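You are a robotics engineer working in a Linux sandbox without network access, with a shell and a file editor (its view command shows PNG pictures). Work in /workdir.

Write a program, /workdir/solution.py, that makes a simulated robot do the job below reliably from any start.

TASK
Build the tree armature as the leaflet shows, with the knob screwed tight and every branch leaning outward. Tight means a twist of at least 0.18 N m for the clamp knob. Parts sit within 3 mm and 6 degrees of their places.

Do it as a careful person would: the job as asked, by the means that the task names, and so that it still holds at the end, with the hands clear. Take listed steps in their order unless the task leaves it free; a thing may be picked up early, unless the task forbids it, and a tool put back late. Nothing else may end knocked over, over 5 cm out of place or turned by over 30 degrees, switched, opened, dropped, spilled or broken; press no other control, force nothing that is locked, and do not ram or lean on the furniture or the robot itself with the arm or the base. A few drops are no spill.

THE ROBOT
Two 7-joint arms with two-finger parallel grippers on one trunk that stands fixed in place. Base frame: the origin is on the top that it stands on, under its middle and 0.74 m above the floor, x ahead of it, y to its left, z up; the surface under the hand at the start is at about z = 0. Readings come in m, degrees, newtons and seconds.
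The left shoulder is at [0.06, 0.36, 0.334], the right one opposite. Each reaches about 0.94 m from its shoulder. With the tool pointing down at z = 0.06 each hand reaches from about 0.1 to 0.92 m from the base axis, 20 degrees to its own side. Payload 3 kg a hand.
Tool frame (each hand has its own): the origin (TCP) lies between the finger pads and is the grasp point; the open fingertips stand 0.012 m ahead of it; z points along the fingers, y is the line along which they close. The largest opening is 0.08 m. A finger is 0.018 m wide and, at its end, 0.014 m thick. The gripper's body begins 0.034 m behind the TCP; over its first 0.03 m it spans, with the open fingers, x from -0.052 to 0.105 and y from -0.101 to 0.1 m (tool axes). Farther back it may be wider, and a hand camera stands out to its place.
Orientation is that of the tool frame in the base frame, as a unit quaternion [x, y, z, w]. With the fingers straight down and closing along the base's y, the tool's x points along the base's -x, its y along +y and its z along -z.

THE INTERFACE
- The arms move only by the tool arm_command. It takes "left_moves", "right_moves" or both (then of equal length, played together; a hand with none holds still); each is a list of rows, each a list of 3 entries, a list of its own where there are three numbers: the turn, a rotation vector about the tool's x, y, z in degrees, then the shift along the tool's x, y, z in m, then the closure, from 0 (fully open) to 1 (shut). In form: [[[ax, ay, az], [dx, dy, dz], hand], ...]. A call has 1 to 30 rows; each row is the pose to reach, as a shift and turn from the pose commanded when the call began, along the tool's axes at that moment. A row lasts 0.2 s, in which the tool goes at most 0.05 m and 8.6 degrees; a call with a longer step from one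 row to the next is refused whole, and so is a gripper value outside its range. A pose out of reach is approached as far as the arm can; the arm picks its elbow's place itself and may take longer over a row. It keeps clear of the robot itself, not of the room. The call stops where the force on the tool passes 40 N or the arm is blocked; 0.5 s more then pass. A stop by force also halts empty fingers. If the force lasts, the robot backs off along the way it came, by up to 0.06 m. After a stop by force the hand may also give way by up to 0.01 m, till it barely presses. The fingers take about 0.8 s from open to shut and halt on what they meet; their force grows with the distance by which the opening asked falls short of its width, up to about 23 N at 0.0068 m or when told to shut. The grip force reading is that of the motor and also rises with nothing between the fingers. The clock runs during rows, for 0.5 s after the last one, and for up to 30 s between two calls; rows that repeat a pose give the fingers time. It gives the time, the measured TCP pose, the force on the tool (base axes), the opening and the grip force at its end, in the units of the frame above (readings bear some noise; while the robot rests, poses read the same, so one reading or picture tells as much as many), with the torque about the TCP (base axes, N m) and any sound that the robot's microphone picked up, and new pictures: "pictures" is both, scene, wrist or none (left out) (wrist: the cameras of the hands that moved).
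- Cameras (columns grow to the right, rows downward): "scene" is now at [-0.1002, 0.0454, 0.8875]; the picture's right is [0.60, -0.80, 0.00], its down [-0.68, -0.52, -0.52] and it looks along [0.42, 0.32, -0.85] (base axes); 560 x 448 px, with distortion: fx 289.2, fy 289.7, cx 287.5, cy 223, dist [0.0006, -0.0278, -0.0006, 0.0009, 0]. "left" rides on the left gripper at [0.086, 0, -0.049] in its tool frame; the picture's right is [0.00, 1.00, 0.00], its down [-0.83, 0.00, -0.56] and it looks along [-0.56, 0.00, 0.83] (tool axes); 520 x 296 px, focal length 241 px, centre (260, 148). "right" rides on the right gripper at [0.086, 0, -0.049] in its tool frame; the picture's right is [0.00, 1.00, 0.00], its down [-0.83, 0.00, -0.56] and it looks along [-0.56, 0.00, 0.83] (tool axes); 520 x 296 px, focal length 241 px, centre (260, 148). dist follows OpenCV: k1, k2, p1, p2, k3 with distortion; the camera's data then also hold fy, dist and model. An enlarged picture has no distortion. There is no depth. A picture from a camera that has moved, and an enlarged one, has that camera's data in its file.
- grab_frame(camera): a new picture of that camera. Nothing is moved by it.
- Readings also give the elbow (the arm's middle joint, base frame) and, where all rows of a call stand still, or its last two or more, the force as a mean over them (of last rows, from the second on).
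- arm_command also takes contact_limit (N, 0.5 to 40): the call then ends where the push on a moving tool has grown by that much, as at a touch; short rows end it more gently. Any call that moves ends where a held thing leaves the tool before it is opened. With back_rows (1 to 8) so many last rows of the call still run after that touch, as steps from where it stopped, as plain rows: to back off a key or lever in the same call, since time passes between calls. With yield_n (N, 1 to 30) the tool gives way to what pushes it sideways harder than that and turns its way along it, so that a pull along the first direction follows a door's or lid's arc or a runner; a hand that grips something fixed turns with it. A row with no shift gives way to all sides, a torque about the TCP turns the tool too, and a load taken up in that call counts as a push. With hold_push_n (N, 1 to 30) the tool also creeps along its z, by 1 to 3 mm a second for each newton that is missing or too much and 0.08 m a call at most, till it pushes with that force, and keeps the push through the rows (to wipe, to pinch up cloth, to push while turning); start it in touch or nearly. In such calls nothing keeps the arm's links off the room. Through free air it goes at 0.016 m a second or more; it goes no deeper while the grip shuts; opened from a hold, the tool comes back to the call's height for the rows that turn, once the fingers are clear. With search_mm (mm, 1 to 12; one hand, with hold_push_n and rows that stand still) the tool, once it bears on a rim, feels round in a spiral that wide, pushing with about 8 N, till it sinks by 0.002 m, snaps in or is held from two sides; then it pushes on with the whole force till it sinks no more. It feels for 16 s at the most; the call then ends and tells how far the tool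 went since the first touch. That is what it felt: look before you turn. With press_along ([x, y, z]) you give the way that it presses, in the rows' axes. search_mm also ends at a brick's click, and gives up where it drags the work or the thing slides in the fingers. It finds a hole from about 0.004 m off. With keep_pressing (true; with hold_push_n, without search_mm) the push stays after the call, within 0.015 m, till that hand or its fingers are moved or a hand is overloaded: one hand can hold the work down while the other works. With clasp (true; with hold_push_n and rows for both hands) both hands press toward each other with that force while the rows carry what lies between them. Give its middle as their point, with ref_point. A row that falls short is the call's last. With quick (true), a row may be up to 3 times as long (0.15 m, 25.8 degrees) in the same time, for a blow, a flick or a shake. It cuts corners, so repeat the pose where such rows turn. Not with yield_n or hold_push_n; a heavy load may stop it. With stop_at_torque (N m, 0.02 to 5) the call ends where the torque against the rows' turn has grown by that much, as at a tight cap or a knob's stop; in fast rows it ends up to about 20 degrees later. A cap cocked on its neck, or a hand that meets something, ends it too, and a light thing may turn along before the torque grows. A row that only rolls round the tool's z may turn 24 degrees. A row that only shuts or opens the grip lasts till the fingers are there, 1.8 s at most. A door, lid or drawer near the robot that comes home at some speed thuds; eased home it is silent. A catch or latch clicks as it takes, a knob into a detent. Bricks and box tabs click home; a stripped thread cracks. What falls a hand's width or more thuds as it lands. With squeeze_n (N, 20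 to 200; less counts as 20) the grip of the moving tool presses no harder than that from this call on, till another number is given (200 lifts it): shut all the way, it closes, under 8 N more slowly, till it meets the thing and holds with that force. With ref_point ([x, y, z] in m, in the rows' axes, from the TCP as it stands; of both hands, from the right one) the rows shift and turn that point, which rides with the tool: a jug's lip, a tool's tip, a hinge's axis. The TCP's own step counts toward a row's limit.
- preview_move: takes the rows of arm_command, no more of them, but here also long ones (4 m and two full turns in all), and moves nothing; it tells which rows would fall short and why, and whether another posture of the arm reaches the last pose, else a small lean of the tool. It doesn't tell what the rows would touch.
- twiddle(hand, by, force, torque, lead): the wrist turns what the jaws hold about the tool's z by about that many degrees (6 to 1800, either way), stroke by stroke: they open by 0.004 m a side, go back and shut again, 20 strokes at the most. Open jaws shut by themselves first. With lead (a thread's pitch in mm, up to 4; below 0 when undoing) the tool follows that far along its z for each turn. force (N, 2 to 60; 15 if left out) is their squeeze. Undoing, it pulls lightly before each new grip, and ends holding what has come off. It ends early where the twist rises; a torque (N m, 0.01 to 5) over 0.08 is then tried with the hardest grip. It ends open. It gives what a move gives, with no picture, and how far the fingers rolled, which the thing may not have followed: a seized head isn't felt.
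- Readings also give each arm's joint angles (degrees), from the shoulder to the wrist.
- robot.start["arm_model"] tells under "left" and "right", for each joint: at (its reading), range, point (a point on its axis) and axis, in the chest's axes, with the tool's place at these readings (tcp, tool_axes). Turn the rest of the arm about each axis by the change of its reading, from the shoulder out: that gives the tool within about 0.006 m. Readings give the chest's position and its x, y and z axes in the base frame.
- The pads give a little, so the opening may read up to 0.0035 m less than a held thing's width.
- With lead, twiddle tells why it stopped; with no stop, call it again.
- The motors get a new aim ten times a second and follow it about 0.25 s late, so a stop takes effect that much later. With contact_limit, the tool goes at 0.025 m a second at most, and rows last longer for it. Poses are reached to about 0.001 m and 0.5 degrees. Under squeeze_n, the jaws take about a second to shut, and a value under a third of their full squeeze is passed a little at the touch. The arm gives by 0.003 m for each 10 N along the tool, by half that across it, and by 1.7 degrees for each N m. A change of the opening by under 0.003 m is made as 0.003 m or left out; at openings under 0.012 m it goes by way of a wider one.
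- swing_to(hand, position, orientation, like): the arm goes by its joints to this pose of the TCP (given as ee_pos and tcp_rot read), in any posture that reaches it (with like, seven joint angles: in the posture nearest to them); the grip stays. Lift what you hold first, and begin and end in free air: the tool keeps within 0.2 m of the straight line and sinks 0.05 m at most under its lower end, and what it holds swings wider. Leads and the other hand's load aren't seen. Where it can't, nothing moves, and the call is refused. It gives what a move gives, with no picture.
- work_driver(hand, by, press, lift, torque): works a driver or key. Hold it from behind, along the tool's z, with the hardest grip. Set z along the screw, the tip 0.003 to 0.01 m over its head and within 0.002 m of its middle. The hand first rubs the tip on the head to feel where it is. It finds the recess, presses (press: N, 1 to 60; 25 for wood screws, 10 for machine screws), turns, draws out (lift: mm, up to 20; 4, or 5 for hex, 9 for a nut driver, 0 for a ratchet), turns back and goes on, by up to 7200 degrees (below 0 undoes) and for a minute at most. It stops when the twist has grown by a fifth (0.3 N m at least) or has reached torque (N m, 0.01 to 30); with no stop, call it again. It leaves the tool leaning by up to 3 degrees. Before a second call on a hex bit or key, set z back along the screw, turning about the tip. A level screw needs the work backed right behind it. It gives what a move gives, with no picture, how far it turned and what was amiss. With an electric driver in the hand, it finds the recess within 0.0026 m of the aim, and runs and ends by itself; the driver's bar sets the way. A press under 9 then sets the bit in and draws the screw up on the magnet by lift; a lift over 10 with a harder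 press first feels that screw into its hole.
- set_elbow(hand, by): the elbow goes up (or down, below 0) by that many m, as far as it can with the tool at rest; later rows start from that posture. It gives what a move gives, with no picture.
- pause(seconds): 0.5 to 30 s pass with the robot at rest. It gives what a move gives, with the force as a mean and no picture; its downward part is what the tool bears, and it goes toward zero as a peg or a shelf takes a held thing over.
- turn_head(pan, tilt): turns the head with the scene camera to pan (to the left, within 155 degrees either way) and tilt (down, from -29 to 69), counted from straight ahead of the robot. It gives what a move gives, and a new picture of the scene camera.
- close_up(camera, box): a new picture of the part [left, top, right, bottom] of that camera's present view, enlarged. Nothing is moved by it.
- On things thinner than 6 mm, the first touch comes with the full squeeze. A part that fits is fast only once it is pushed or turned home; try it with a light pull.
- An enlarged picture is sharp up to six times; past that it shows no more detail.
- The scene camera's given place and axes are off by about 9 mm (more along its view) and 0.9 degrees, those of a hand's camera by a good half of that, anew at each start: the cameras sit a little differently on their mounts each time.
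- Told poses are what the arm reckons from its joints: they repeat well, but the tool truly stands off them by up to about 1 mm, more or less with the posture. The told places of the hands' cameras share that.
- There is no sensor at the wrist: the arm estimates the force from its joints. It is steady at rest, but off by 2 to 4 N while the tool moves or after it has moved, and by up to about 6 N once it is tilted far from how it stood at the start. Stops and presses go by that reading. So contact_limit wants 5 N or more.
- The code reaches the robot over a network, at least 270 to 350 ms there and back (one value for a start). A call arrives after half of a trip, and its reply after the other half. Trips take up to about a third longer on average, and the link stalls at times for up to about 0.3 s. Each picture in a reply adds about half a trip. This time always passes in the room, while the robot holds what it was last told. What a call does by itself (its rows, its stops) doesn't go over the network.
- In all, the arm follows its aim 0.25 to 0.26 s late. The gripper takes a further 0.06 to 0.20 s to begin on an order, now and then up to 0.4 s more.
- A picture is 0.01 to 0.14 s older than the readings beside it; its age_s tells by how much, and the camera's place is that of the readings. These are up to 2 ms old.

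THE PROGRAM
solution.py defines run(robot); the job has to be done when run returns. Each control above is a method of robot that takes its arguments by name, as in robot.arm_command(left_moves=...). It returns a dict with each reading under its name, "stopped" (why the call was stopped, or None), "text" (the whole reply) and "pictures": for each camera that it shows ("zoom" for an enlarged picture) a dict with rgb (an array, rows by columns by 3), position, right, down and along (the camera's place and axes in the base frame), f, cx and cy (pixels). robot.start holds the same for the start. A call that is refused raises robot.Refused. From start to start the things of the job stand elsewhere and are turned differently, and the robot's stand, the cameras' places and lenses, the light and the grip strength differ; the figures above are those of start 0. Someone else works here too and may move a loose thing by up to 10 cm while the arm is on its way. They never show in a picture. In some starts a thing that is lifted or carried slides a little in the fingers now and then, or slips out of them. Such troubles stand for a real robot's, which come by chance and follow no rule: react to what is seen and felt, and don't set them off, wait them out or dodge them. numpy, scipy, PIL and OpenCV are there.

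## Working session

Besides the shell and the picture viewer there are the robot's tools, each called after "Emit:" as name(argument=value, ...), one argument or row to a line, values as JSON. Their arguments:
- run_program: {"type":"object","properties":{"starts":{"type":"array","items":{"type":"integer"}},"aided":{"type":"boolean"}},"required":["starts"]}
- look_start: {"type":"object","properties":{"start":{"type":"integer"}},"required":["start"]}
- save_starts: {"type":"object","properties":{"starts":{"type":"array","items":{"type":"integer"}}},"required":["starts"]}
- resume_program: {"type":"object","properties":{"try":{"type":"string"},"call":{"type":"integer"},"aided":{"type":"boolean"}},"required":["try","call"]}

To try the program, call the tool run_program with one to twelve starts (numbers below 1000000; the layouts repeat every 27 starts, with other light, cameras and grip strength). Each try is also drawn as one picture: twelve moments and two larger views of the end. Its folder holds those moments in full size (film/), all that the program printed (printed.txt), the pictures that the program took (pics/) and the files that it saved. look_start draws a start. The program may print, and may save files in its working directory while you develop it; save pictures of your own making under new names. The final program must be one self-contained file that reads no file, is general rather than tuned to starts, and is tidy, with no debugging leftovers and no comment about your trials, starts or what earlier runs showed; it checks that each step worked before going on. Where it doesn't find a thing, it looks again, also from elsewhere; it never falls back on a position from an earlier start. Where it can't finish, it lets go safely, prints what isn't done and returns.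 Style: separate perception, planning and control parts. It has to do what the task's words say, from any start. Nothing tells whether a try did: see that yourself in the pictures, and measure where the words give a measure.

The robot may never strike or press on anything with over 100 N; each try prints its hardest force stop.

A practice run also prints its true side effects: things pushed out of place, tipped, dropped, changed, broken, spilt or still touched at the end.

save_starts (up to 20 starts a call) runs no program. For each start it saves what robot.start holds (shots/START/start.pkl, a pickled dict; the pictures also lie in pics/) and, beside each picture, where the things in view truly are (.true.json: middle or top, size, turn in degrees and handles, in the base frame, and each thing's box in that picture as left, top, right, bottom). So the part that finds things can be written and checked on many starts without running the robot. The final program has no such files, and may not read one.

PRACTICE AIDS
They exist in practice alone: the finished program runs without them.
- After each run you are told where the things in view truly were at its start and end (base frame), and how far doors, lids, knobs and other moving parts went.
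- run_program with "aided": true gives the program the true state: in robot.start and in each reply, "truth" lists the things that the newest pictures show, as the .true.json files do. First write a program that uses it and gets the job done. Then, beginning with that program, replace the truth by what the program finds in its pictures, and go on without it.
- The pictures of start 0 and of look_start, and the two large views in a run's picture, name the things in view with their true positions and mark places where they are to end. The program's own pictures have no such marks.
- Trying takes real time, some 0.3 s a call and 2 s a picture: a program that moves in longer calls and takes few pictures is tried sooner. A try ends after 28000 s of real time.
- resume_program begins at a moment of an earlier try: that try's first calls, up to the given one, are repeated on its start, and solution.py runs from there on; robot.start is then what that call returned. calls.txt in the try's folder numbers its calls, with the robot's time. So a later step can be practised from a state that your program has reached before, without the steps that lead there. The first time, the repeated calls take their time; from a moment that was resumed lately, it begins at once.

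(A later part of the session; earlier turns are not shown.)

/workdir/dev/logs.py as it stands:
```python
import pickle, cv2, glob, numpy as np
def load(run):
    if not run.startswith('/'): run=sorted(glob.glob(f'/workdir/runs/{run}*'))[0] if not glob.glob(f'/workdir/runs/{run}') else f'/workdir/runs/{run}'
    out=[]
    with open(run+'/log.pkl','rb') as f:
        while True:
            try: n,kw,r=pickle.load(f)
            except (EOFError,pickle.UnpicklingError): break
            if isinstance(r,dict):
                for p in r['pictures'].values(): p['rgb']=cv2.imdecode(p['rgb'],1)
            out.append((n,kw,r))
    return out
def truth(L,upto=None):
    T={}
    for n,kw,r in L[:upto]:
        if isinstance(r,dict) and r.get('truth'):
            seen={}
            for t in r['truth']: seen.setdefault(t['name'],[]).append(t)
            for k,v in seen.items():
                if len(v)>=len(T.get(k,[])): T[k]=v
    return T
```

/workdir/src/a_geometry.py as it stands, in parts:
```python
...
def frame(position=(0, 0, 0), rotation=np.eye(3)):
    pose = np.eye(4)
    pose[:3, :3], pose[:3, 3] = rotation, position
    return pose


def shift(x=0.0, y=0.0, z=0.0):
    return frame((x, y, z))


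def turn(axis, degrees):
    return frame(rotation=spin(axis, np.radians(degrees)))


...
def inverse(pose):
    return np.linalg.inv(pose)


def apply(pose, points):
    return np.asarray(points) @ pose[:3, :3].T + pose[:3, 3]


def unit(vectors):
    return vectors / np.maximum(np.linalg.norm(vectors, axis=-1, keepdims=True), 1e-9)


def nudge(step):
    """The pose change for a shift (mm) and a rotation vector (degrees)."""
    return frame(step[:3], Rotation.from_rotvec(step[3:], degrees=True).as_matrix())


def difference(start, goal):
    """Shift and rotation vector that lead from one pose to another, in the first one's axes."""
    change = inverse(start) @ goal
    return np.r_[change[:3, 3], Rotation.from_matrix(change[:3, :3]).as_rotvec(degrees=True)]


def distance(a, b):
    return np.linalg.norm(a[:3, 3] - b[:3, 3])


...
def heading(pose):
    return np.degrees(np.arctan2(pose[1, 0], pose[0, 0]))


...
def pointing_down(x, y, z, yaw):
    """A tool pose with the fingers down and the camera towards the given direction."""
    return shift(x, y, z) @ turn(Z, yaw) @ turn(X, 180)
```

View /workdir/tmp/m.png

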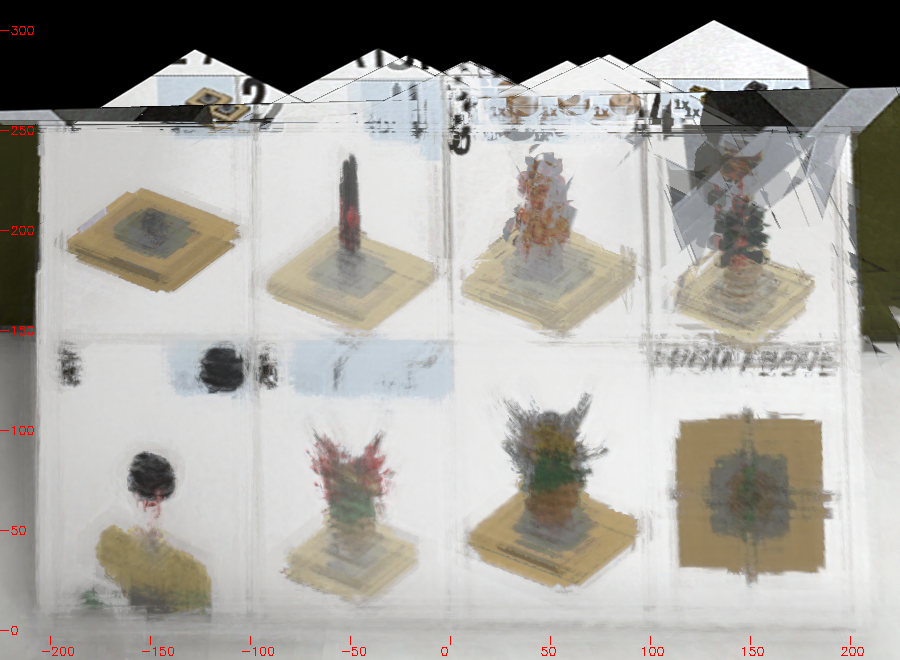

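```bash
cd /workdir/src
cat > b_models.py <<'E'

# -------------------------------------------------------------------- models

def rectangle(length, width):
    return np.array([(1, 1), (-1, 1), (-1, -1), (1, -1)]) * (length / 2, width / 2)


def circle(diameter, count=36):
    angles = np.arange(count) * 2 * np.pi / count
    return np.c_[np.cos(angles), np.sin(angles)] * diameter / 2


def level(outline, z):
    return np.c_[outline, np.full(len(outline), z)]


class Shape:
    """Convex solids, and sample points along the edges that a camera can see.

    A row of `samples` holds a point, the edge's direction, the normals of the two faces
    that meet there and the point at which its visibility is tested. A smooth edge lies
    on a round wall and shows only where it is the outline.
    """

    def __init__(self, spacing=2.5):
        self.spacing = spacing
        self.samples, self.smooth = np.zeros((0, 5, 3)), np.zeros(0, bool)
        self.planes, self.first_planes, self.corners = np.zeros((0, 4)), [], []
        self.middle, self.radius = np.zeros(3), 0.0

    def edge(self, a, b, one, other, smooth=False, offset=0):
        count = max(1, round(np.linalg.norm(b - a) / self.spacing) - 1)
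        points = np.linspace(a, b, count + 2)[1:-1]
        rows = np.stack(np.broadcast_arrays(points, unit(b - a), one, other, points + offset), 1)
        self.samples = np.concatenate([self.samples, rows])
        self.smooth = np.r_[self.smooth, [smooth] * count]

    def prism(self, outline, low, high, place=np.eye(4), edges=('foot', 'wall', 'top'), solid=True):
        foot, top = apply(place, level(outline, low)), apply(place, level(outline, high))
        up = place[:3, 2]
        walls = unit(np.cross(np.roll(foot, -1, 0) - foot, up))
        for i in range(len(outline)):
            if 'foot' in edges:
                self.edge(foot[i - 1], foot[i], walls[i - 1], -up)
            if 'top' in edges:
                self.edge(top[i - 1], top[i], walls[i - 1], up)
            if 'wall' in edges:
                self.edge(foot[i], top[i], walls[i - 1], walls[i], smooth=len(outline) > 8)
        if solid:
            normals, anchors = np.vstack([walls, up, -up]), np.vstack([foot, top[0], foot[0]])
            self.first_planes.append(len(self.planes))
            self.planes = np.vstack([self.planes, np.c_[normals, (normals * anchors).sum(1)]])
            self.corners.append(np.vstack([foot, top]))
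            corners = np.vstack(self.corners)
            self.middle = (corners.min(0) + corners.max(0)) / 2
            self.radius = np.linalg.norm(corners - self.middle, axis=1).max()
        return self

    def hole(self, mouth, z, bore=None, depth=0.0, up=Z):
        """The rim of a hole in the face at height z and, below it, the end of its chamfer."""
        rim = level(mouth, z)
        for i in range(len(rim)):
            self.edge(rim[i - 1], rim[i], up, up)
            if bore is not None:
                inner = level(bore, z - depth * up[2])
                self.edge(inner[i - 1], inner[i], up, up, offset=depth * up)
        return self

    def socket(self, outer, mouth, bore, low, high, at=(0, 0)):
        self.prism(rectangle(outer, outer) + at, low, high)
        return self.hole(rectangle(mouth, mouth) + at, high, rectangle(bore, bore) + at, (mouth - bore) / 2)

    def gap(self, points):
        """About how far points lie outside the nearest solid."""
        heights = points @ self.planes[:, :3].T - self.planes[:, 3]
        return np.maximum.reduceat(heights, self.first_planes, axis=1).min(1)

    def hides(self, points, eye):
        """Which points are hidden from the eye by one of the solids."""
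        inside = self.planes[:, 3] - 0.15 - points @ self.planes[:, :3].T
        slope = unit(eye - points) @ self.planes[:, :3].T
        reach = inside / np.where(np.abs(slope) < 1e-9, 1e-9, slope)
        enter = np.maximum.reduceat(np.where(slope < 0, reach, -np.inf), self.first_planes, axis=1)
        leave = np.minimum.reduceat(np.where(slope < 0, np.inf, reach), self.first_planes, axis=1)
        ahead = enter < np.linalg.norm(eye - points, axis=1)[:, None]
        return ((enter < leave) & (leave > 0.3) & ahead).any(1)


class Kind:
    """A sort of thing: its shape, how it is spotted from above and how it is gripped.

    `inside` and `outside` are points that do and don't show its colour. It looks the same
    after a turn by `symmetry` degrees. `grips` are tool poses in its frame, with the jaws
    `width` apart.
    """

    def __init__(self, shape, colour=None, inside=(), outside=(), symmetry=360, grips=(), width=0):
        self.shape, self.colour, self.symmetry = shape, colour, symmetry
        self.inside, self.outside = np.array(inside, float), np.array(outside, float)
        self.grips, self.width = grips, width


def grips_round(z, step, first=0):
    return [pointing_down(0, 0, z, yaw) for yaw in range(first, 360, step)]


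def square_ring(side):
    corners = rectangle(side, side)
    return np.vstack([corners, (corners + np.roll(corners, 1, 0)) / 2])


def make_board():
    shape = Shape(7).prism(rectangle(170, 170), 0, 20).prism(rectangle(90, 90), 20, 24, edges=('top',))
    shape.spacing = 2.5
    shape.socket(25.6, 20, 16.6, 24, 45)
    inside = np.vstack([square_ring(110), square_ring(155)])
    outside = np.vstack([square_ring(70), square_ring(205)])
    return Kind(shape, 'wood', level(inside, 20), level(outside, 20), 90, grips_round(39, 90), 25.6)


def make_post():
    shape = Shape().prism(rectangle(16, 16), 0, 20).prism(rectangle(28, 28), 20, 24)
    shape.prism(circle(7.6, 12), 141, 153, edges=('wall', 'top'))
    shape.prism(rectangle(16, 16), 24, 141, edges=('top',))
    shape.spacing = 5
    shape.prism(rectangle(16, 16), 24, 141, edges=('wall',), solid=False)
    return Kind(shape, symmetry=90, grips=grips_round(125, 90), width=16)


def make_ring(diameter):
    shape = Shape().prism(circle(diameter), 0, 16)
    shape.spacing = 1.5
    shape.hole(rectangle(18.6, 18.6), 16, rectangle(16.6, 16.6), 1)
    inside, outside = circle(diameter - 7, 16), np.vstack([circle(diameter + 10, 16), circle(4, 6)])
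    return Kind(shape, 'brown', level(inside, 16), level(outside, 16), 90, grips_round(17, 30), diameter)


def make_hub(colour, count, radius, grips, width):
    shape = Shape().socket(26, 18.6, 16.6, 0, 20)
    inside = [square_ring(22)]
    for at in circle(2 * radius, count):
        shape.socket(18, 12.5, 10, 0, 20, at)
        arm = rectangle(radius - 22, 10) + (radius / 2 + 2, 0)
        shape.prism(arm, 0, 13.5, turn(Z, np.degrees(np.arctan2(at[1], at[0]))), ('top',) if count > 2 else ())
        inside += [square_ring(14) + at, [at * 0.55]]
    inside = np.vstack(inside)
    around = np.vstack([circle(size, 24) for size in (44, 64, 84, 2 * radius + 36)])
    outside = around[np.abs(shape.gap(level(around, 10)) - 12) < 6]
    return Kind(shape, colour, level(inside, 18), level(outside, 18), 360 // count, grips, width)


def make_spacer():
    shape = Shape().socket(24, 18.6, 16.6, 0, 30)
    inside = np.vstack([square_ring(18), square_ring(8)])
    return Kind(shape, 'dark', level(inside, 26), level(circle(46, 16), 26), 90, grips_round(24, 90), 24)


def make_knob():
    shape = Shape().prism(circle(22.5, 24), 0, 8, edges=('foot', 'wall')).prism(circle(30), 8, 20)
    shape.hole(circle(8, 16), 20)
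    inside = np.vstack([circle(23, 12), circle(10, 4)])
    return Kind(shape, 'dark', level(inside, 16), level(circle(44, 16), 16), 0, grips_round(19, 30), 29.5)


def make_branch(pieces, grip):
    """A square rod that bends towards +x; a piece is its length and its angle from upright."""
    shape, start = Shape(), np.zeros(3)
    for i, (length, angle) in enumerate(pieces):
        place = frame(start) @ turn(Y, angle)
        shape.spacing = 1.3
        shape.prism(rectangle(9, 9), 0, length, place, ('foot',) * (i == 0) + ('top',) * (i == len(pieces) - 1))
        shape.spacing = 3
        shape.prism(rectangle(9, 9), 0, length, place, ('wall',), solid=False)
        start = apply(place, length * Z)
    return Kind(shape, grips=[pointing_down(grip[0], 0, grip[1], 0)], width=9)


def make_holder():
    shape = Shape(7).prism(rectangle(280, 73), 0, 22)
    along = np.arange(-130, 131, 20)
    inside = [(u, v) for u in along for v in (-28, 28)]
    outside = [(u, v) for u in along for v in (-50, 50)] + [(u, v) for u in (-152, 152) for v in range(-25, 26, 10)]
    return Kind(shape, 'brown', level(inside, 22), level(outside, 22), 180)


def make_leaflet():
    """A sheet on a stand, facing -y. It is spotted by the boards that are printed on it."""
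    sheet = shift(y=-96.5) @ turn(X, 63)
    shape = Shape(5)
    side = np.array([(-96.5, 0), (96.5, 0), (96.5, 200), (40, 268)])
    shape.prism(side, -210, 210, frame(rotation=np.c_[Y, Z, X]), edges=())
    shape.prism(rectangle(420, 297) + (0, 148.5), -1, 0, sheet, ('top',), solid=False)
    for patch in ([(113, 30), (187, 30), (187, 105), (113, 105)], [(10, 45), (57, 22), (94, 54), (48, 72)],
                  [(-191, 192), (-143, 170), (-105, 200), (-153, 222)]):
        shape.prism(np.array(patch), -1, 0, sheet, ('top',), solid=False)
    inside = {40: (-160, -70, -28, 25, 78, 122, 178), 92: (122, 135, 165, 178), 174: (-75, -22, 22, 78, 124, 172)}
    outside = {40: (-105, -3, 103, 198), 92: (-180, -120, -95, -5, 10, 95, 198), 174: (-195, -102, 0, 103, 195)}
    inside, outside = (apply(sheet, [(u, v, 0) for v in rows for u in rows[v]]) for rows in (inside, outside))
    return Kind(shape, 'wood', inside, outside)


def make_fingers(opening):
    """The two fingers in the tool's frame, a little oversize."""
    shape = Shape()
    for side in (1, -1):
        for width, thick, out, low, high in ((20, 16, 7.5, -13, 13), (24, 20, 16, -36, -10)):
            shape.prism(rectangle(width, thick) + (0, side * (opening / 2 + out)), low, high, edges=())
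    return shape


BOARD, HOLDER, LEAFLET, POST = make_board(), make_holder(), make_leaflet(), make_post()
RINGS = [make_ring(diameter) for diameter in (58, 48, 38)]
FOUR_WAY_HUB = make_hub('green', 4, 43, grips_round(16, 90, 45), 36)
TWO_WAY_HUB = make_hub('yellow', 2, 26, grips_round(16, 180), 26)
SPACER, KNOB = make_spacer(), make_knob()
LONG_BRANCH = make_branch([(43, 0), (45.5, 58), (39, 29)], grip=(12, 50))
SHORT_BRANCH = make_branch([(43, 0), (40.4, 40)], grip=(10, 55))


class Thing:
    """One thing on the table. Its pose is None while it isn't known where it is."""

    def __init__(self, name, kind, pose=None):
        self.name, self.kind, self.shape, self.pose = name, kind, kind.shape, pose

    @property
    def middle(self):
        return apply(self.pose, self.shape.middle)

E
cat > c_perception.py <<'E'

# ---------------------------------------------------------------- perception

ON_TABLE = np.array([1, 1, 0, 0, 0, 1.0])
MAP_CELL = 3
MAP_X, MAP_Y = np.meshgrid(np.arange(0, 800, MAP_CELL), np.arange(-600, 1000, MAP_CELL))


class Camera:
    """A hand's camera: its pose on the tool, and the table's colour as it sees it."""

    def __init__(self, mount):
        self.mount, self.white = mount, None


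class View:
    """One picture, with the pose of the tool that carried the camera."""

    def __init__(self, picture, camera, tool, opening):
        self.camera, self.tool = camera, tool
        self.f, self.centre = picture['f'], np.array([picture['cx'], picture['cy']]) - 0.5
        self.image = cv2.GaussianBlur(np.log(picture['rgb'].astype(np.float32) + 10), (0, 0), 0.8)
        self.size = np.array(self.image.shape[1::-1])
        self.fingers = Thing('fingers', Kind(make_fingers(opening)), tool)
        self._edges = None

    @property
    def pose(self):
        return self.tool @ self.camera.mount

    def project(self, points):
        local = apply(inverse(self.pose), points)
        return local[..., :2] / np.maximum(local[..., 2:], 1) * self.f + self.centre

    def covers(self, pixels, border=3):
        return ((pixels > border) & (pixels < self.size - 1 - border)).all(-1)

    def scale(self, point):
        """Pixels per mm at a point."""
        return self.f / max(apply(inverse(self.pose), point)[2], 30)

    def edges(self):
        """Edge strength from 0 to 1, in one map for each of eight directions of the normal."""
        if self._edges is None:
            dx, dy = (cv2.Sobel(self.image, cv2.CV_32F, i, 1 - i, scale=1 / 8) for i in (1, 0))
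            xx, xy, yy = (cv2.GaussianBlur(p.sum(2), (0, 0), 1) for p in (dx * dx, dx * dy, dy * dy))
            maps = []
            for angle in np.arange(8) * np.pi / 8:
                across = np.sqrt(np.maximum((xx - yy) * np.cos(2 * angle) + 2 * xy * np.sin(2 * angle), 0))
                maps.append(across / (across + 0.04 + 0.3 * np.sqrt(xx + yy)))
            self._edges = np.array(maps, np.float32)
        return self._edges

    def colour(self, name):
        """Where the picture shows a colour, judged against the table."""
        red, green, blue = np.moveaxis(self.image - self.camera.white, 2, 0)
        warm, yellow = red - green, green - blue
        if name == 'dark':
            around = cv2.morphologyEx(green, cv2.MORPH_CLOSE, np.ones((51, 51)))
            return (green < around - 0.5) & (green < -0.55) & (np.abs(warm) < 0.12) & (yellow < 0.1)
        return {'green': warm < -0.15,
                'yellow': (yellow > 0.42) & (warm > 0),
                'brown': (warm > 0.13) & (yellow > 0.13) & (yellow < 2.2 * warm),
                'wood': (warm > 0.02) & (yellow > 0.09) & (yellow > 1.55 * warm) & (yellow < 0.5)}[name]

    def clear(self):
        """Where the fingers don't hide the room."""
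        mask = np.ones(self.size[::-1], np.uint8)
        for corners in self.fingers.shape.corners:
            hull = cv2.convexHull(self.project(apply(self.tool, corners)).round().astype(np.int32))
            cv2.fillConvexPoly(mask, hull, 0)
        return cv2.erode(mask, np.ones((25, 25)), borderValue=1)


def table_colour(views):
    return np.median(np.vstack([view.image[view.clear() > 0] for view in views]), axis=0)


def visible_samples(view, shape, pose, others):
    """The shape's edge samples that the view shows: their points and directions."""
    eye = view.pose[:3, 3]
    points, directions, one, other, probes = np.moveaxis(shape.samples, 1, 0)
    local_eye = apply(inverse(pose), eye)
    facing = [((local_eye - points) * normal).sum(1) > 0 for normal in (one, other)]
    seen = np.where(shape.smooth, facing[0] != facing[1], facing[0] | facing[1])
    seen &= view.covers(view.project(apply(pose, points)))
    seen[seen] = ~shape.hides(probes[seen], local_eye)
    sight = apply(pose, shape.middle) - eye
    for thing in [view.fingers, *others]:
        nearest = eye + sight * np.clip((thing.middle - eye) @ sight / (sight @ sight), 0, 1)
        if np.linalg.norm(thing.middle - nearest) < thing.shape.radius + shape.radius:
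            back = inverse(thing.pose)
            seen[seen] = ~thing.shape.hides(apply(back @ pose, probes[seen]), apply(back, eye))
    return points[seen], directions[seen]


def linearise(view, pose, samples, pivot):
    """Pixels and edge normals of samples, and how the pixels move with a nudge of the pivot."""
    points, directions = apply(pose, samples[0]), samples[1] @ pose[:3, :3].T
    pixels = view.project(points)
    normals = unit(view.project(points + 0.1 * directions) - pixels)[:, ::-1] * (1, -1)
    axes, arms = pivot[:3, :3].T, points - pivot[:3, 3]
    moves = [*axes, *(np.radians(np.cross(axis, arms)) for axis in axes)]
    return pixels, normals, np.stack([(view.project(points + 0.01 * m) - pixels) / 0.01 for m in moves], -1)


def nearest_edges(view, pixels, normals, spread):
    """Offset (pixels) and strength of the likeliest edge along each normal."""
    offsets = np.arange(-np.ceil(2.5 * spread) - 2, np.ceil(2.5 * spread) + 2.1, 0.5)
    profile = 0
    for side in (-2, -1, 0, 1, 2):
        at = (pixels + side * normals[:, ::-1] * (1, -1))[:, None] + offsets[:, None] * normals[:, None]
        profile = profile + cv2.remap(view.image, at.astype(np.float32), None, cv2.INTER_CUBIC,
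                                      borderMode=cv2.BORDER_REPLICATE) / 5
    slope, offsets = np.linalg.norm(profile[:, 2:] - profile[:, :-2], axis=2), offsets[2:-2]
    before, here, after = slope[:, :-2], slope[:, 1:-1], slope[:, 2:]
    strength = ((here >= before) & (here > after)) * here / (here + 0.04)
    best = np.arange(len(pixels)), (strength * np.exp(-0.5 * (offsets / spread) ** 2)).argmax(1)
    fine = 0.25 * (before - after)[best] / np.minimum((before - 2 * here + after)[best], -1e-9)
    return offsets[best[1]] + np.clip(fine, -0.3, 0.3), strength[best]


def edge_equations(view, pose, samples, pivot, spread):
    """Weighted linear equations for the nudge that lays the samples on the picture's edges."""
    pixels, normals, motion = linearise(view, pose, samples, pivot)
    scale = view.scale(apply(pose, samples[0].mean(0)))
    spread *= max(1, 0.25 * scale)
    offsets, strength = nearest_edges(view, pixels, normals, spread)
    weight = strength / (1 + (offsets / spread) ** 2) / np.hypot(spread, 0.2 * scale)
    support = np.mean((strength > 0.3) & (np.abs(offsets) < 0.8 + 0.15 * scale))
    return np.einsum('ni,nij->nj', normals, motion) * weight[:, None], offsets * weight, support


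def coarse_search(view, pose, samples, pivot, slack):
    """The nudge, within the slack, that lays the most samples on edges of their direction."""
    every = 1 + len(samples[0]) // 160
    pixels, normals, motion = linearise(view, pose, (samples[0][::every], samples[1][::every]), pivot)
    _, sizes, ways = np.linalg.svd((motion * slack).reshape(-1, 6) / np.sqrt(len(pixels)), full_matrices=False)
    cell = max(1.5, np.prod(5 * np.maximum(sizes[:3], 1)) ** (1 / 3) / 19)
    ticks = [np.arange(-int(2.5 * s / cell), int(2.5 * s / cell) + 1) * cell / max(s, 1e-6) for s in sizes[:3]]
    grid = np.stack(np.meshgrid(*ticks), -1).reshape(-1, 3)
    grid = grid[(grid ** 2).sum(1) < 7.5]
    steps = grid @ ways[:3] * slack
    moved = (pixels + (steps @ motion.reshape(-1, 6).T).reshape(len(steps), -1, 2)).round().astype(int)
    moved = np.clip(moved, 0, view.size - 1)
    maps = view.edges()
    if cell > 2:
        maps = np.array([cv2.GaussianBlur(m, (0, 0), 0.4 * cell) for m in maps])
    channel = np.round(np.arctan2(normals[:, 1], normals[:, 0]) / np.pi * 8).astype(int) % 8
    scores = maps[channel, moved[..., 1], moved[..., 0]].mean(1) * (1 - 0.015 * (grid ** 2).sum(1))
    return steps[scores.argmax()], cell


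class Match:
    """A fitted pose, the share of its edge samples that the picture bears out, and their number."""

    def __init__(self, pose, support=0.0, count=0):
        self.pose, self.support, self.count = pose, support, count


def fit(view, shape, guess, slack, others=(), pivot=None):
    """Fits a shape to a picture. The slack is the guess's likely error in the pivot's axes."""
    pivot = frame(guess[:3, 3]) if pivot is None else pivot
    slack = np.maximum(slack, 1e-3)
    local, total = inverse(pivot) @ guess, np.zeros(6)
    for spread in (None, 2.0, 1.5, 1.2, 1.0, 1.0):
        moved = pivot @ nudge(total)
        if spread in (None, 2.0, 1.2):
            samples = visible_samples(view, shape, moved @ local, others)
            if len(samples[0]) < 12:
                return Match(guess)
        if spread is None:
            total, cell = coarse_search(view, guess, samples, pivot, slack)
            continue
        rows, offsets, support = edge_equations(view, moved @ local, samples, frame(moved[:3, 3], pivot[:3, :3]),
                                                max(spread, 0.6 * cell))
        cell /= 2
        total = total + np.linalg.solve(rows.T @ rows + np.diag(slack ** -2), rows.T @ offsets - total / slack ** 2)
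    return Match(pivot @ nudge(total) @ local, support, len(offsets))


def adjust(sightings, things):
    """Refines the cameras' mounts and the poses of things on the table, all together.

    A sighting is a view, a thing and its match in that view.
    """
    cameras = list(dict.fromkeys(view.camera for view, _, _ in sightings))
    unknowns = cameras + list(dict.fromkeys(thing for _, thing, _ in sightings))
    slack = np.concatenate([(5, 5, 5, 0.6, 0.6, 0.6) if u in cameras else 20 * ON_TABLE + 0.01 for u in unknowns])
    total = np.zeros(len(slack))
    seen = [inverse(view.pose) @ match.pose for view, _, match in sightings]
    samples = [visible_samples(view, thing.shape, match.pose, [t for t in things if t is not thing])
               for view, thing, match in sightings]
    for spread in (None, None, 2.0, 1.5, 1.2, 1.0, 1.0):
        normal, right = np.diag(slack ** -2), -total / slack ** 2
        for (view, thing, _), local, points in zip(sightings, seen, samples):
            if spread is None:
                pixels, normals, motion = linearise(view, thing.pose, points, thing.pose)
                offsets = ((view.project(apply(view.pose @ local, points[0])) - pixels) * normals).sum(1) / 3
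                rows = np.einsum('ni,nij->nj', normals, motion) / 3
            else:
                rows, offsets, _ = edge_equations(view, thing.pose, points, thing.pose, spread)
            between = inverse(thing.pose) @ view.pose
            carry = np.array([difference(np.eye(4), between @ nudge(-0.01 * e) @ inverse(between))
                              for e in np.eye(6)]).T / 0.01
            rows = np.hstack([rows @ carry, rows])
            at = np.concatenate([6 * unknowns.index(u) + np.arange(6) for u in (view.camera, thing)])
            normal[np.ix_(at, at)] += rows.T @ rows
            right[at] += rows.T @ offsets
        step = np.linalg.solve(normal, right)
        total += step
        for unknown, change in zip(unknowns, step.reshape(-1, 6)):
            if unknown in cameras:
                unknown.mount = unknown.mount @ nudge(change)
            else:
                unknown.pose = unknown.pose @ nudge(change)


def top_view(views, colour, height):
    """A map of the table: which share of the views show the colour at that height."""
    points = np.dstack([MAP_X, MAP_Y, np.full(MAP_X.shape, height)])
    total, weights = 0, 0.02
    for view in views:
        pixels = view.project(points).astype(np.float32)
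        layers = np.dstack([view.colour(colour), np.ones(view.size[::-1])]) * view.clear()[..., None]
        layers = cv2.remap(layers.astype(np.float32), pixels, None, cv2.INTER_LINEAR)
        steep = unit(view.pose[:3, 3] - points)[..., 2] ** 3
        total, weights = total + layers[..., 0] * steep, weights + layers[..., 1] * steep
    return total / weights


def spot(views, kind, count=3):
    """The likeliest poses of a kind of thing on the table, by its coloured pattern."""
    points = np.vstack([kind.inside, kind.outside])
    weights = np.r_[[1 / len(kind.inside)] * len(kind.inside), [-1 / len(kind.outside)] * len(kind.outside)]
    heights, layer = np.unique(points[:, 2].round(), return_inverse=True)
    maps = np.array([top_view(views, kind.colour, height) for height in heights])
    size = np.linalg.norm(points[:, :2], axis=1).max()
    stride = 1 + int(size / 70)
    cells = stride * np.argwhere(maps[layer[0], ::stride, ::stride] > 0.3)
    found = []
    for yaw in np.arange(0, max(kind.symmetry, 1), min(15, 500 / size)):
        offsets = np.round(apply(turn(Z, yaw), points)[:, 1::-1] / MAP_CELL).astype(int)
        at = np.clip((cells - offsets[0])[:, None] + offsets, 0, np.array(MAP_X.shape) - 1)
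        scores = maps[layer, at[..., 0], at[..., 1]] @ weights
        found.append(np.c_[scores, (cells - offsets[0])[:, ::-1] * MAP_CELL + (MAP_X[0, 0], MAP_Y[0, 0]),
                           np.full(len(cells), yaw)])
    found, poses = np.vstack(found), []
    while len(poses) < count and len(found) and found[:, 0].max() > 0.25:
        score, x, y, yaw = found[found[:, 0].argmax()]
        poses.append((score, shift(x, y) @ turn(Z, yaw)))
        found = found[np.hypot(found[:, 1] - x, found[:, 2] - y) > 0.7 * size]
    return poses

E
cd /workdir; cat > dev/t_spot.py <<'E'
import sys,time; sys.path.insert(0,'/workdir/dev'); sys.path.insert(0,'/workdir/tmp')
from logs import *
from k import *
np.set_printoptions(precision=2,suppress=True,linewidth=200)
def views_of(L):
    st=L[0][2]; cams={}; V=[]
    def tool(h): return frame(1000*np.array(st[h+'_ee_pos']),Rotation.from_quat(st[h+'_tcp_rot']).as_matrix())
    for h in('left','right'):
        p=st['pictures'][h]; cams[h]=Camera(inverse(tool(h))@frame(1000*p['position'],Rotation.from_matrix(np.c_[p['right'],p['down'],p['along']]).as_matrix()))
    for n,kw,r in L:
        if isinstance(r,str): continue
        if 'left_ee_pos' in r: st=r
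        if n=='close_up' and kw['box'][0]==0:
            h=kw['camera']; V.append(View(r['pictures']['zoom'],cams[h],tool(h),st[h+'_grip_width']*1000))
    for c in cams.values(): c.white=table_colour([v for v in V if v.camera is c])
    return cams,V
KINDS={'armature board':BOARD,'armature leaflet':LEAFLET,'branch holder':HOLDER,'large cork ring':RINGS[0],'medium cork ring':RINGS[1],'small cork ring':RINGS[2],'four-way hub':FOUR_WAY_HUB,'two-way hub':TWO_WAY_HUB,'spacer':SPACER,'clamp knob':KNOB}
def err(pose,t,kind):
    return np.hypot(*(pose[:2,3]-1000*np.array(t['centre'][:2]))),((heading(pose)-t['yaw']+kind.symmetry/2)%kind.symmetry-kind.symmetry/2 if kind.symmetry else 0)
if __name__=='__main__':
  for s in sys.argv[1:]:
    L=load(f'012_start{s}'); T=truth(L); cams,V=views_of(L); t0=time.time(); line=s
    for n,k in KINDS.items():
        line+=' | '+n.split()[-1 if 'arm' in n or 'ho' in n else 0][:4]+' '+' '.join('%.2f:%.0f/%.0f'%(sc,*err(p,T[n][0],k)) if err(p,T[n][0],k)[0]<30 else '%.2fx'%sc for sc,p in spot(V,k))
    print(line,'%.1fs'%(time.time()-t0))
E
cat src/a_geometry.py src/b_models.py src/c_perception.py src/d1_kinematics.py > tmp/k.py; python3 dev/t_spot.py 27 28 29 31 32 33 34 36 38 39
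```

```text
27 | boar 0.95:2/0 0.49x 0.40x | leaf 0.77:6/2 0.32x 0.31x | hold 0.76:7/-1 0.68x 0.48x | larg 0.63:1/-44 0.50x 0.48x | medi 0.77:4/29 0.45x 0.40x | smal 0.52x 0.52x 0.50:2/32 | four 0.81:1/-3 | two- 0.91:4/1 0.41x 0.35x | spac 0.87x 0.74:4/14 0.64x | clam 0.82:5/0 0.70x 0.56x 3.4s
28 | boar 0.78:8/-1 0.37x 0.33x | leaf 0.59:7/5 0.34x 0.30x | hold 0.75:5/0 0.49x 0.43x | larg 0.56:6/32 0.51x 0.39x | medi 0.71:9/37 0.45x 0.37x | smal 0.53:7/-21 0.46x 0.39x | four 0.63:6/-1 | two- 0.53:4/3 0.48x 0.42x | spac 0.91x 0.86:3/-3 0.69x | clam 0.70x 0.68:2/0 0.64x 3.3s
29 | boar 0.88:6/-2 0.34x 0.32x | leaf 0.70:8/0 0.32x 0.29x | hold 0.77:7/-1 0.57x 0.49x | larg 0.54:4/10 0.44x 0.44x | medi 0.51x 0.48:7/-28 0.44x | smal 0.55x 0.52x 0.44x | four 0.58:4/3 | two- 0.78:8/-10 0.51x 0.40x | spac 0.84x 0.79:4/-13 0.60x | clam 0.67:10/0 0.65x 0.56x 2.8s
31 | boar 0.95:4/1 0.38x 0.38x | leaf 0.68:2/2 0.36x 0.30x | hold 0.73:1/-1 0.53x 0.50x | larg 0.68:3/28 0.54x 0.42x | medi 0.77:6/-23 0.45x 0.42x | smal 0.49x 0.47:6/-31 0.47x | four 0.82:0/-3 | two- 0.91:1/1 0.57x 0.47x | spac 0.83x 0.82:4/23 0.65x | clam 0.83:3/0 0.76x 0.56x 2.9s
32 | boar 0.82:5/1 0.40x 0.37x | leaf 0.60:4/4 0.33x 0.32x | hold 0.69:10/-3 0.50x 0.42x | larg 0.54x 0.51:6/6 0.43x | medi 0.56:5/-10 0.48x 0.41x | smal 0.46x 0.43x 0.41x | four 0.57:6/4 | two- 0.67:3/1 0.46x 0.46x | spac 0.80x 0.77:16/30 0.71x | clam 0.81:13/0 0.71x 0.56x 3.0s
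33 | boar 0.89:2/-2 0.50x 0.31x | leaf 0.66:4/0 0.35x 0.34x | hold 0.71:4/0 0.42x 0.42x | larg 0.65:7/39 0.54x 0.51x | medi 0.74:5/12 0.51x 0.48x | smal 0.58:6/18 0.51x 0.51x | four 0.56:4/-4 | two- 0.61:5/0 0.46x 0.39x | spac 0.86x 0.79:10/-3 0.61x | clam 0.89:8/0 0.82x 0.55x 3.0s
34 | boar 0.90:3/1 0.34x 0.34x | leaf 0.70:2/-1 0.32x 0.28x | hold 0.70:4/-1 0.47x 0.45x | larg 0.53:6/39 0.37x 0.36x | medi 0.45x 0.44:3/41 0.33x | smal 0.53x 0.47x 0.47x | four 0.64:4/-3 | two- 0.53:4/3 0.49x 0.42x | spac 0.84x 0.78:5/17 0.61x | clam 0.79:1/0 0.74x 0.56x 3.9s
36 | boar 0.92:6/-2 0.44x 0.36x | leaf 0.74:8/2 0.34x 0.28x | hold 0.72:4/-0 0.48x 0.43x | larg 0.60:9/-3 0.52x 0.37x | medi 0.81:11/-37 0.44x 0.40x | smal 0.69:6/28 0.47x 0.46x | four 0.65:4/3 | two- 0.86:6/-7 0.44x 0.42x | spac 0.86x 0.80:4/-19 0.62x | clam 0.75:6/0 0.66x 0.56x 3.0s
38 | boar 0.94:2/3 0.43x 0.37x | leaf 0.77:6/1 0.30x 0.29x | hold 0.76:2/-2 0.51x 0.49x | larg 0.78:2/12 0.47x 0.43x | medi 0.78:4/-24 0.53x 0.49x | smal 0.60:1/-45 0.54x 0.53x | four 0.79:2/-3 | two- 0.70:2/-2 0.44x 0.43x | spac 0.96x 0.88:1/18 0.60x | clam 0.89:1/0 0.74x 0.55x 3.4s
39 | boar 0.99:2/0 0.43x 0.34x | leaf 0.83:8/1 0.30x 0.29x | hold 0.77:11/-0 0.43x 0.42x | larg 0.54:3/-29 0.49x 0.45x | medi 0.80:3/-20 0.41x 0.37x | smal 0.52:3/2 0.50x 0.50x | four 0.70:3/4 | two- 0.83:2/2 0.37x 0.36x | spac 0.88x 0.82:10/42 0.65x | clam 0.86:9/0 0.74x 0.64x 3.1s
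```

```bash
cd /workdir; cat > src/c2_scene.py <<'E'

def best_fit(view, kind, guess, slack, others):
    """Fits a thing on the table; where its outline hides its turn, every turn is tried."""
    turns = np.arange(0, 90, 22.5) if kind in RINGS or kind is SPACER else (0,)
    matches = [fit(view, kind.shape, guess @ turn(Z, angle), slack, others) for angle in turns]
    return max(matches, key=lambda match: match.support)


def sight(views, thing, guess, slack, others, most=3):
    """Fits a thing in the views that show it best, and gives the sightings and their worth."""
    def merit(view):
        shown = len(visible_samples(view, thing.shape, guess, others)[0])
        middle = apply(guess, thing.shape.middle)
        return shown * view.scale(middle) * unit(view.pose[:3, 3] - middle)[2]

    merits = np.array([merit(view) for view in views])
    chosen = [views[i] for i in np.argsort(-merits)[:most] if merits[i] > 0.2 * merits.max()]
    sightings = [(view, thing, best_fit(view, thing.kind, guess, slack, others)) for view in chosen]
    sightings.sort(key=lambda sighting: -sighting[2].support)
    return sightings, np.mean([match.support for _, _, match in sightings[:2]] or 0)


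def identify(views, thing, others, error=3, most=3):
    """Finds a thing on the table, apart from the other things. Gives its sightings, if any."""
    best, best_worth = [], 0
    free = [(score, pose) for score, pose in spot(views, thing.kind, 12)
            if all(t.shape.gap(apply(inverse(t.pose), [pose[:3, 3] + 8 * Z]))[0] > 6 for t in others)]
    for score, pose in free[:4]:
        if score + 1 > best_worth:
            sightings, support = sight(views, thing, pose, error * ON_TABLE, others, most)
            print('   cand', thing.name, '%.2f %.2f' % (score, support), pose[:2, 3], [round(m.support, 2) for _, _, m in sightings]) if DEBUG else 0
            if support > 0.4 and score + support > best_worth:
                best, best_worth = sightings, score + support
    if best:
        thing.pose = best[0][2].pose
    return [s for s in best if s[2].support > 0.4 and distance(s[2].pose, thing.pose) < 5 * error]

DEBUG = False
E
cat > dev/t_id.py <<'E'
from t_spot import *
import k
for s in sys.argv[1:]:
    if s=='d': k.DEBUG=True; continue
    L=load(f'012_start{s}'); T=truth(L); cams,V=views_of(L); t0=time.time(); line=s
    M0={h:c.mount.copy() for h,c in cams.items()}
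    things={n:Thing(n,kk) for n,kk in KINDS.items()}; S=[]
    for n,t in things.items():
        known=[x for x in things.values() if x.pose is not None]
        new=identify(V,t,known,6 if n=='armature board' else 3,8 if n=='armature board' else 4)
        if not new: line+=' MISSING '+n
        if t.kind is not LEAFLET: S+=new
        t.sup=[round(m.support,2) for _,_,m in new]
        if n=='armature board': adjust(S,[t]); S=sight(V,t,t.pose,2*ON_TABLE,[],8)[0]; S=[x for x in S if x[2].support>0.4]
    known=[x for x in things.values() if x.pose is not None]
    adjust(S,known)
    for n,t in things.items():
        if t.pose is not None: line+=' | '+n.split()[-1 if 'arm' in n or 'ho' in n else 0][:3]+' %.1f/%.0f %.2f,%d'%(*err(t.pose,T[n][0],t.kind),np.mean(t.sup[:2]),len(t.sup))
    print(line,'%.1fs'%(time.time()-t0)); print('     ',*[difference(M0[h],c.mount) for h,c in cams.items()])
E
cat src/a_geometry.py src/b_models.py src/c_perception.py src/c2_scene.py src/d1_kinematics.py > tmp/k.py; cd dev; python3 t_id.py 27 28 29 31 32 33 34 36 38 d 39
```

```text
27 | boa 1.1/-0 0.93,6 | lea 3.4/0 0.79,4 | hol 3.1/-0 0.90,4 | lar 0.1/2 0.96,4 | med 0.7/-0 0.97,4 | sma 0.5/1 0.98,4 | fou 0.6/0 0.89,4 | two 0.7/0 0.84,4 | spa 0.8/1 0.81,3 | cla 1.0/0 0.97,3 6.7s
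      [-1.07 -0.33  1.55 -0.26 -0.05 -0.36] [-0.54 -5.7   2.02 -0.43 -0.22 -0.25]
28 | boa 0.2/-0 0.91,5 | lea 1.2/0 0.77,4 | hol 1.1/-0 0.94,4 | lar 0.4/0 0.96,4 | med 0.9/-3 0.95,3 | sma 0.0/31 0.89,4 | fou 0.5/0 0.85,4 | two 0.5/0 0.79,3 | spa 0.5/-1 0.82,4 | cla 1.2/0 0.96,4 6.7s
      [-1.09 -4.14  1.59  0.46  0.35  0.06] [ 2.44 -5.48  5.29  0.59  0.49 -0.02]
29 | boa 1.9/-0 0.91,6 | lea 2.7/-3 0.78,4 | hol 2.1/-0 0.89,4 | lar 1.6/2 0.95,4 | med 1.5/-0 0.93,3 | sma 1.0/0 0.95,4 | fou 1.0/0 0.90,4 | two 1.1/1 0.83,3 | spa 3.1/2 0.75,4 | cla 3.6/0 0.93,4 6.2s
      [  4.22  -5.79 -10.86  -0.32   0.31  -0.54] [-5.42  5.47  4.32  0.31  0.53 -0.34]
31 | boa 0.6/0 0.89,6 | lea 4.5/-2 0.82,4 | hol 1.3/0 0.91,4 | lar 0.6/2 0.98,4 | med 1.1/0 0.93,3 | sma 0.5/-1 0.96,4 | fou 0.2/0 0.91,4 | two 1.0/1 0.83,3 | spa 0.9/-0 0.82,4 | cla 0.8/0 0.97,4 7.6s
      [ 3.09  1.17  5.31  0.47  0.35 -0.21] [-1.21 -3.83  2.47 -0.13  0.65 -0.07]
32 | boa 1.0/-0 0.69,7 | lea 0.7/-1 0.82,4 | hol 1.0/0 0.94,3 | lar 0.8/-8 0.95,4 | med 1.0/-2 0.95,4 | sma 1.0/1 0.91,4 | fou 0.7/0 0.83,4 | two 0.6/-0 0.88,4 | spa 0.8/2 0.77,3 | cla 1.5/0 0.93,3 7.3s
      [  2.51   6.92 -10.05  -0.21   0.02  -0.13] [ 1.71 -6.74  8.26 -0.33  0.77 -0.31]
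33 | boa 0.2/-0 0.82,6 | lea 0.2/-1 0.71,4 | hol 0.5/0 0.91,4 | lar 0.6/-0 0.97,3 | med 0.4/-24 0.94,4 | sma 0.5/-0 0.96,4 | fou 0.3/-1 0.90,4 | two 0.4/0 0.91,3 | spa 0.3/1 0.80,4 | cla 0.7/0 0.97,3 7.5s
      [  0.77   7.77 -12.63   0.15  -0.05  -0.18] [-6.12  2.73  6.75  0.61 -0.13  0.23]
34 | boa 0.7/0 0.91,6 | lea 1.4/0 0.79,4 | hol 0.2/-0 0.89,4 | lar 1.1/-1 0.92,4 | med 0.5/-0 0.94,4 | sma 0.6/0 0.91,4 | fou 0.3/0 0.81,4 | two 0.6/0 0.83,3 | spa 0.4/0 0.80,4 | cla 0.6/0 0.95,4 7.5s
      [ 4.66 -3.6  -3.76 -0.34  0.08 -0.07] [-2.63  1.2  -1.69 -0.6  -0.21  0.01]
36 | boa 0.4/0 0.82,6 | lea 0.8/-2 0.80,4 | hol 0.5/-0 0.94,4 | lar 0.3/-0 0.97,4 | med 0.7/-3 0.83,2 | sma 0.4/0 0.96,4 | fou 0.8/-0 0.83,4 | two 0.5/-1 0.66,2 | spa 0.4/-1 0.91,4 | cla 0.9/0 0.98,4 7.2s
      [-3.76 -0.55 -4.16  0.15 -0.21 -0.07] [ 6.33  3.01  0.09  0.31 -0.   -0.2 ]
38 | boa 0.5/0 0.88,6 | lea 0.6/-0 0.80,4 | hol 0.2/-0 0.96,4 | lar 0.4/-15 0.92,4 | med 0.4/-1 0.90,4 | sma 0.4/-3 0.87,4 | fou 0.3/-0 0.79,4 | two 0.7/0 0.72,3 | spa 0.2/10 0.86,4 | cla 0.9/0 0.97,3 7.6s
      [-1.49 -3.67  2.85  0.12  0.06  0.05] [ 0.92 -7.31 -1.15 -0.27  0.04  0.15]
   cand armature board 0.99 0.89 [333. 372.] [np.float64(0.9), np.float64(0.88), np.float64(0.81), np.float64(0.8), np.float64(0.75), np.float64(0.72), np.float64(0.66)]
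   cand armature leaflet 0.78 0.81 [612. 348.] [np.float64(0.86), np.float64(0.75), np.float64(0.73), np.float64(0.59)]
   cand branch holder 0.76 0.87 [417. 639.] [np.float64(0.88), np.float64(0.87), np.float64(0.86), np.float64(0.86)]
   cand large cork ring 0.61 0.91 [183. 180.] [np.float64(0.96), np.float64(0.86), np.float64(0.82), np.float64(0.8)]
   cand large cork ring 0.57 0.66 [171.  57.] [np.float64(0.68), np.float64(0.64), np.float64(0.48)]
   cand medium cork ring 0.82 0.99 [171.  60.] [np.float64(0.99), np.float64(0.99), np.float64(0.89)]
   cand small cork ring 0.68 0.97 [273. 201.] [np.float64(0.99), np.float64(0.95), np.float64(0.86), np.float64(0.85)]
   cand four-way hub 0.85 0.85 [384. 168.] [np.float64(0.87), np.float64(0.83), np.float64(0.8), np.float64(0.76)]
   cand two-way hub 0.89 0.82 [468.  78.] [np.float64(0.85), np.float64(0.78), np.float64(0.75), np.float64(0.66)]
   cand spacer 0.90 0.47 [234. 618.] [np.float64(0.5), np.float64(0.43), np.float64(0.39)]
   cand spacer 0.84 0.77 [231. 528.] [np.float64(0.77), np.float64(0.76), np.float64(0.74)]
   cand spacer 0.64 0.00 [774. 624.] []
   cand clamp knob 0.86 0.93 [228. 624.] [np.float64(0.97), np.float64(0.9), np.float64(0.65)]
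39 | boa 0.4/-1 0.89,7 | lea 4.4/-1 0.80,4 | hol 1.2/-0 0.88,4 | lar 0.4/-8 0.91,4 | med 0.1/-1 0.99,3 | sma 0.9/-1 0.97,4 | fou 0.2/-0 0.85,4 | two 0.5/0 0.81,4 | spa 2.1/-4 0.77,3 | cla 0.3/0 0.94,3 7.1s
      [-1.38  2.9  -4.87 -0.04  0.18  0.06] [-1.47 -0.76 -3.18  0.02 -0.   -0.21]
```

```bash
cd /workdir; cat > dev/draw.py <<'E'
import cv2, numpy as np
def base(view,s=1.5):
    im=np.exp(view.image)-10; im=im/np.percentile(im,97)
    return cv2.resize(np.uint8(255*np.clip(im[:,:,::-1],0,1)**0.7),None,fx=s,fy=s,interpolation=cv2.INTER_CUBIC)
def dots(im,k,view,shape,pose,others=(),s=1.5,col=(0,255,0)):
    P,D=k.visible_samples(view,shape,pose,others)
    if not len(P): return
    pix,nr,_=k.linearise(view,pose,(P,D),pose); sc=view.scale(k.apply(pose,P.mean(0)))
    off,st=k.nearest_edges(view,pix,nr,max(1,0.25*sc)); ok=(st>0.3)&(np.abs(off)<0.8+0.15*sc)
    for u,o in zip(pix,ok): cv2.circle(im,tuple(int(a) for a in((u+0.5)*s-0.5)*16),15,col if o else (0,0,255),-1,cv2.LINE_AA,4)
def grid(ims,cols,out='/workdir/tmp/m.png'):
    ims=list(ims)
    while len(ims)%cols: ims.append(ims[0]*0)
    cv2.imwrite(out,np.vstack([np.hstack(ims[i:i+cols]) for i in range(0,len(ims),cols)]))
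E
cat >> dev/t_id.py <<'E'
import draw
ims=[]
for v in V[3:]:
    im=draw.base(v)
    for t in known: draw.dots(im,k,v,t.shape,t.pose,[x for x in known if x is not t])
    im[cv2.resize(cv2.morphologyEx(v.clear(),cv2.MORPH_GRADIENT,np.ones((2,2))),im.shape[1::-1])>0]=(255,0,0)
    ims.append(im)
draw.grid(ims,2)
E
cd dev; python3 t_id.py 29
```

```text
29 | boa 1.9/-0 0.91,6 | lea 2.7/-3 0.78,4 | hol 2.1/-0 0.89,4 | lar 1.6/2 0.95,4 | med 1.5/-0 0.93,3 | sma 1.0/0 0.95,4 | fou 1.0/0 0.90,4 | two 1.1/1 0.83,3 | spa 3.1/2 0.75,4 | cla 3.6/0 0.93,4 6.1s
      [  4.22  -5.79 -10.86  -0.32   0.31  -0.54] [-5.42  5.47  4.32  0.31  0.53 -0.34]
```

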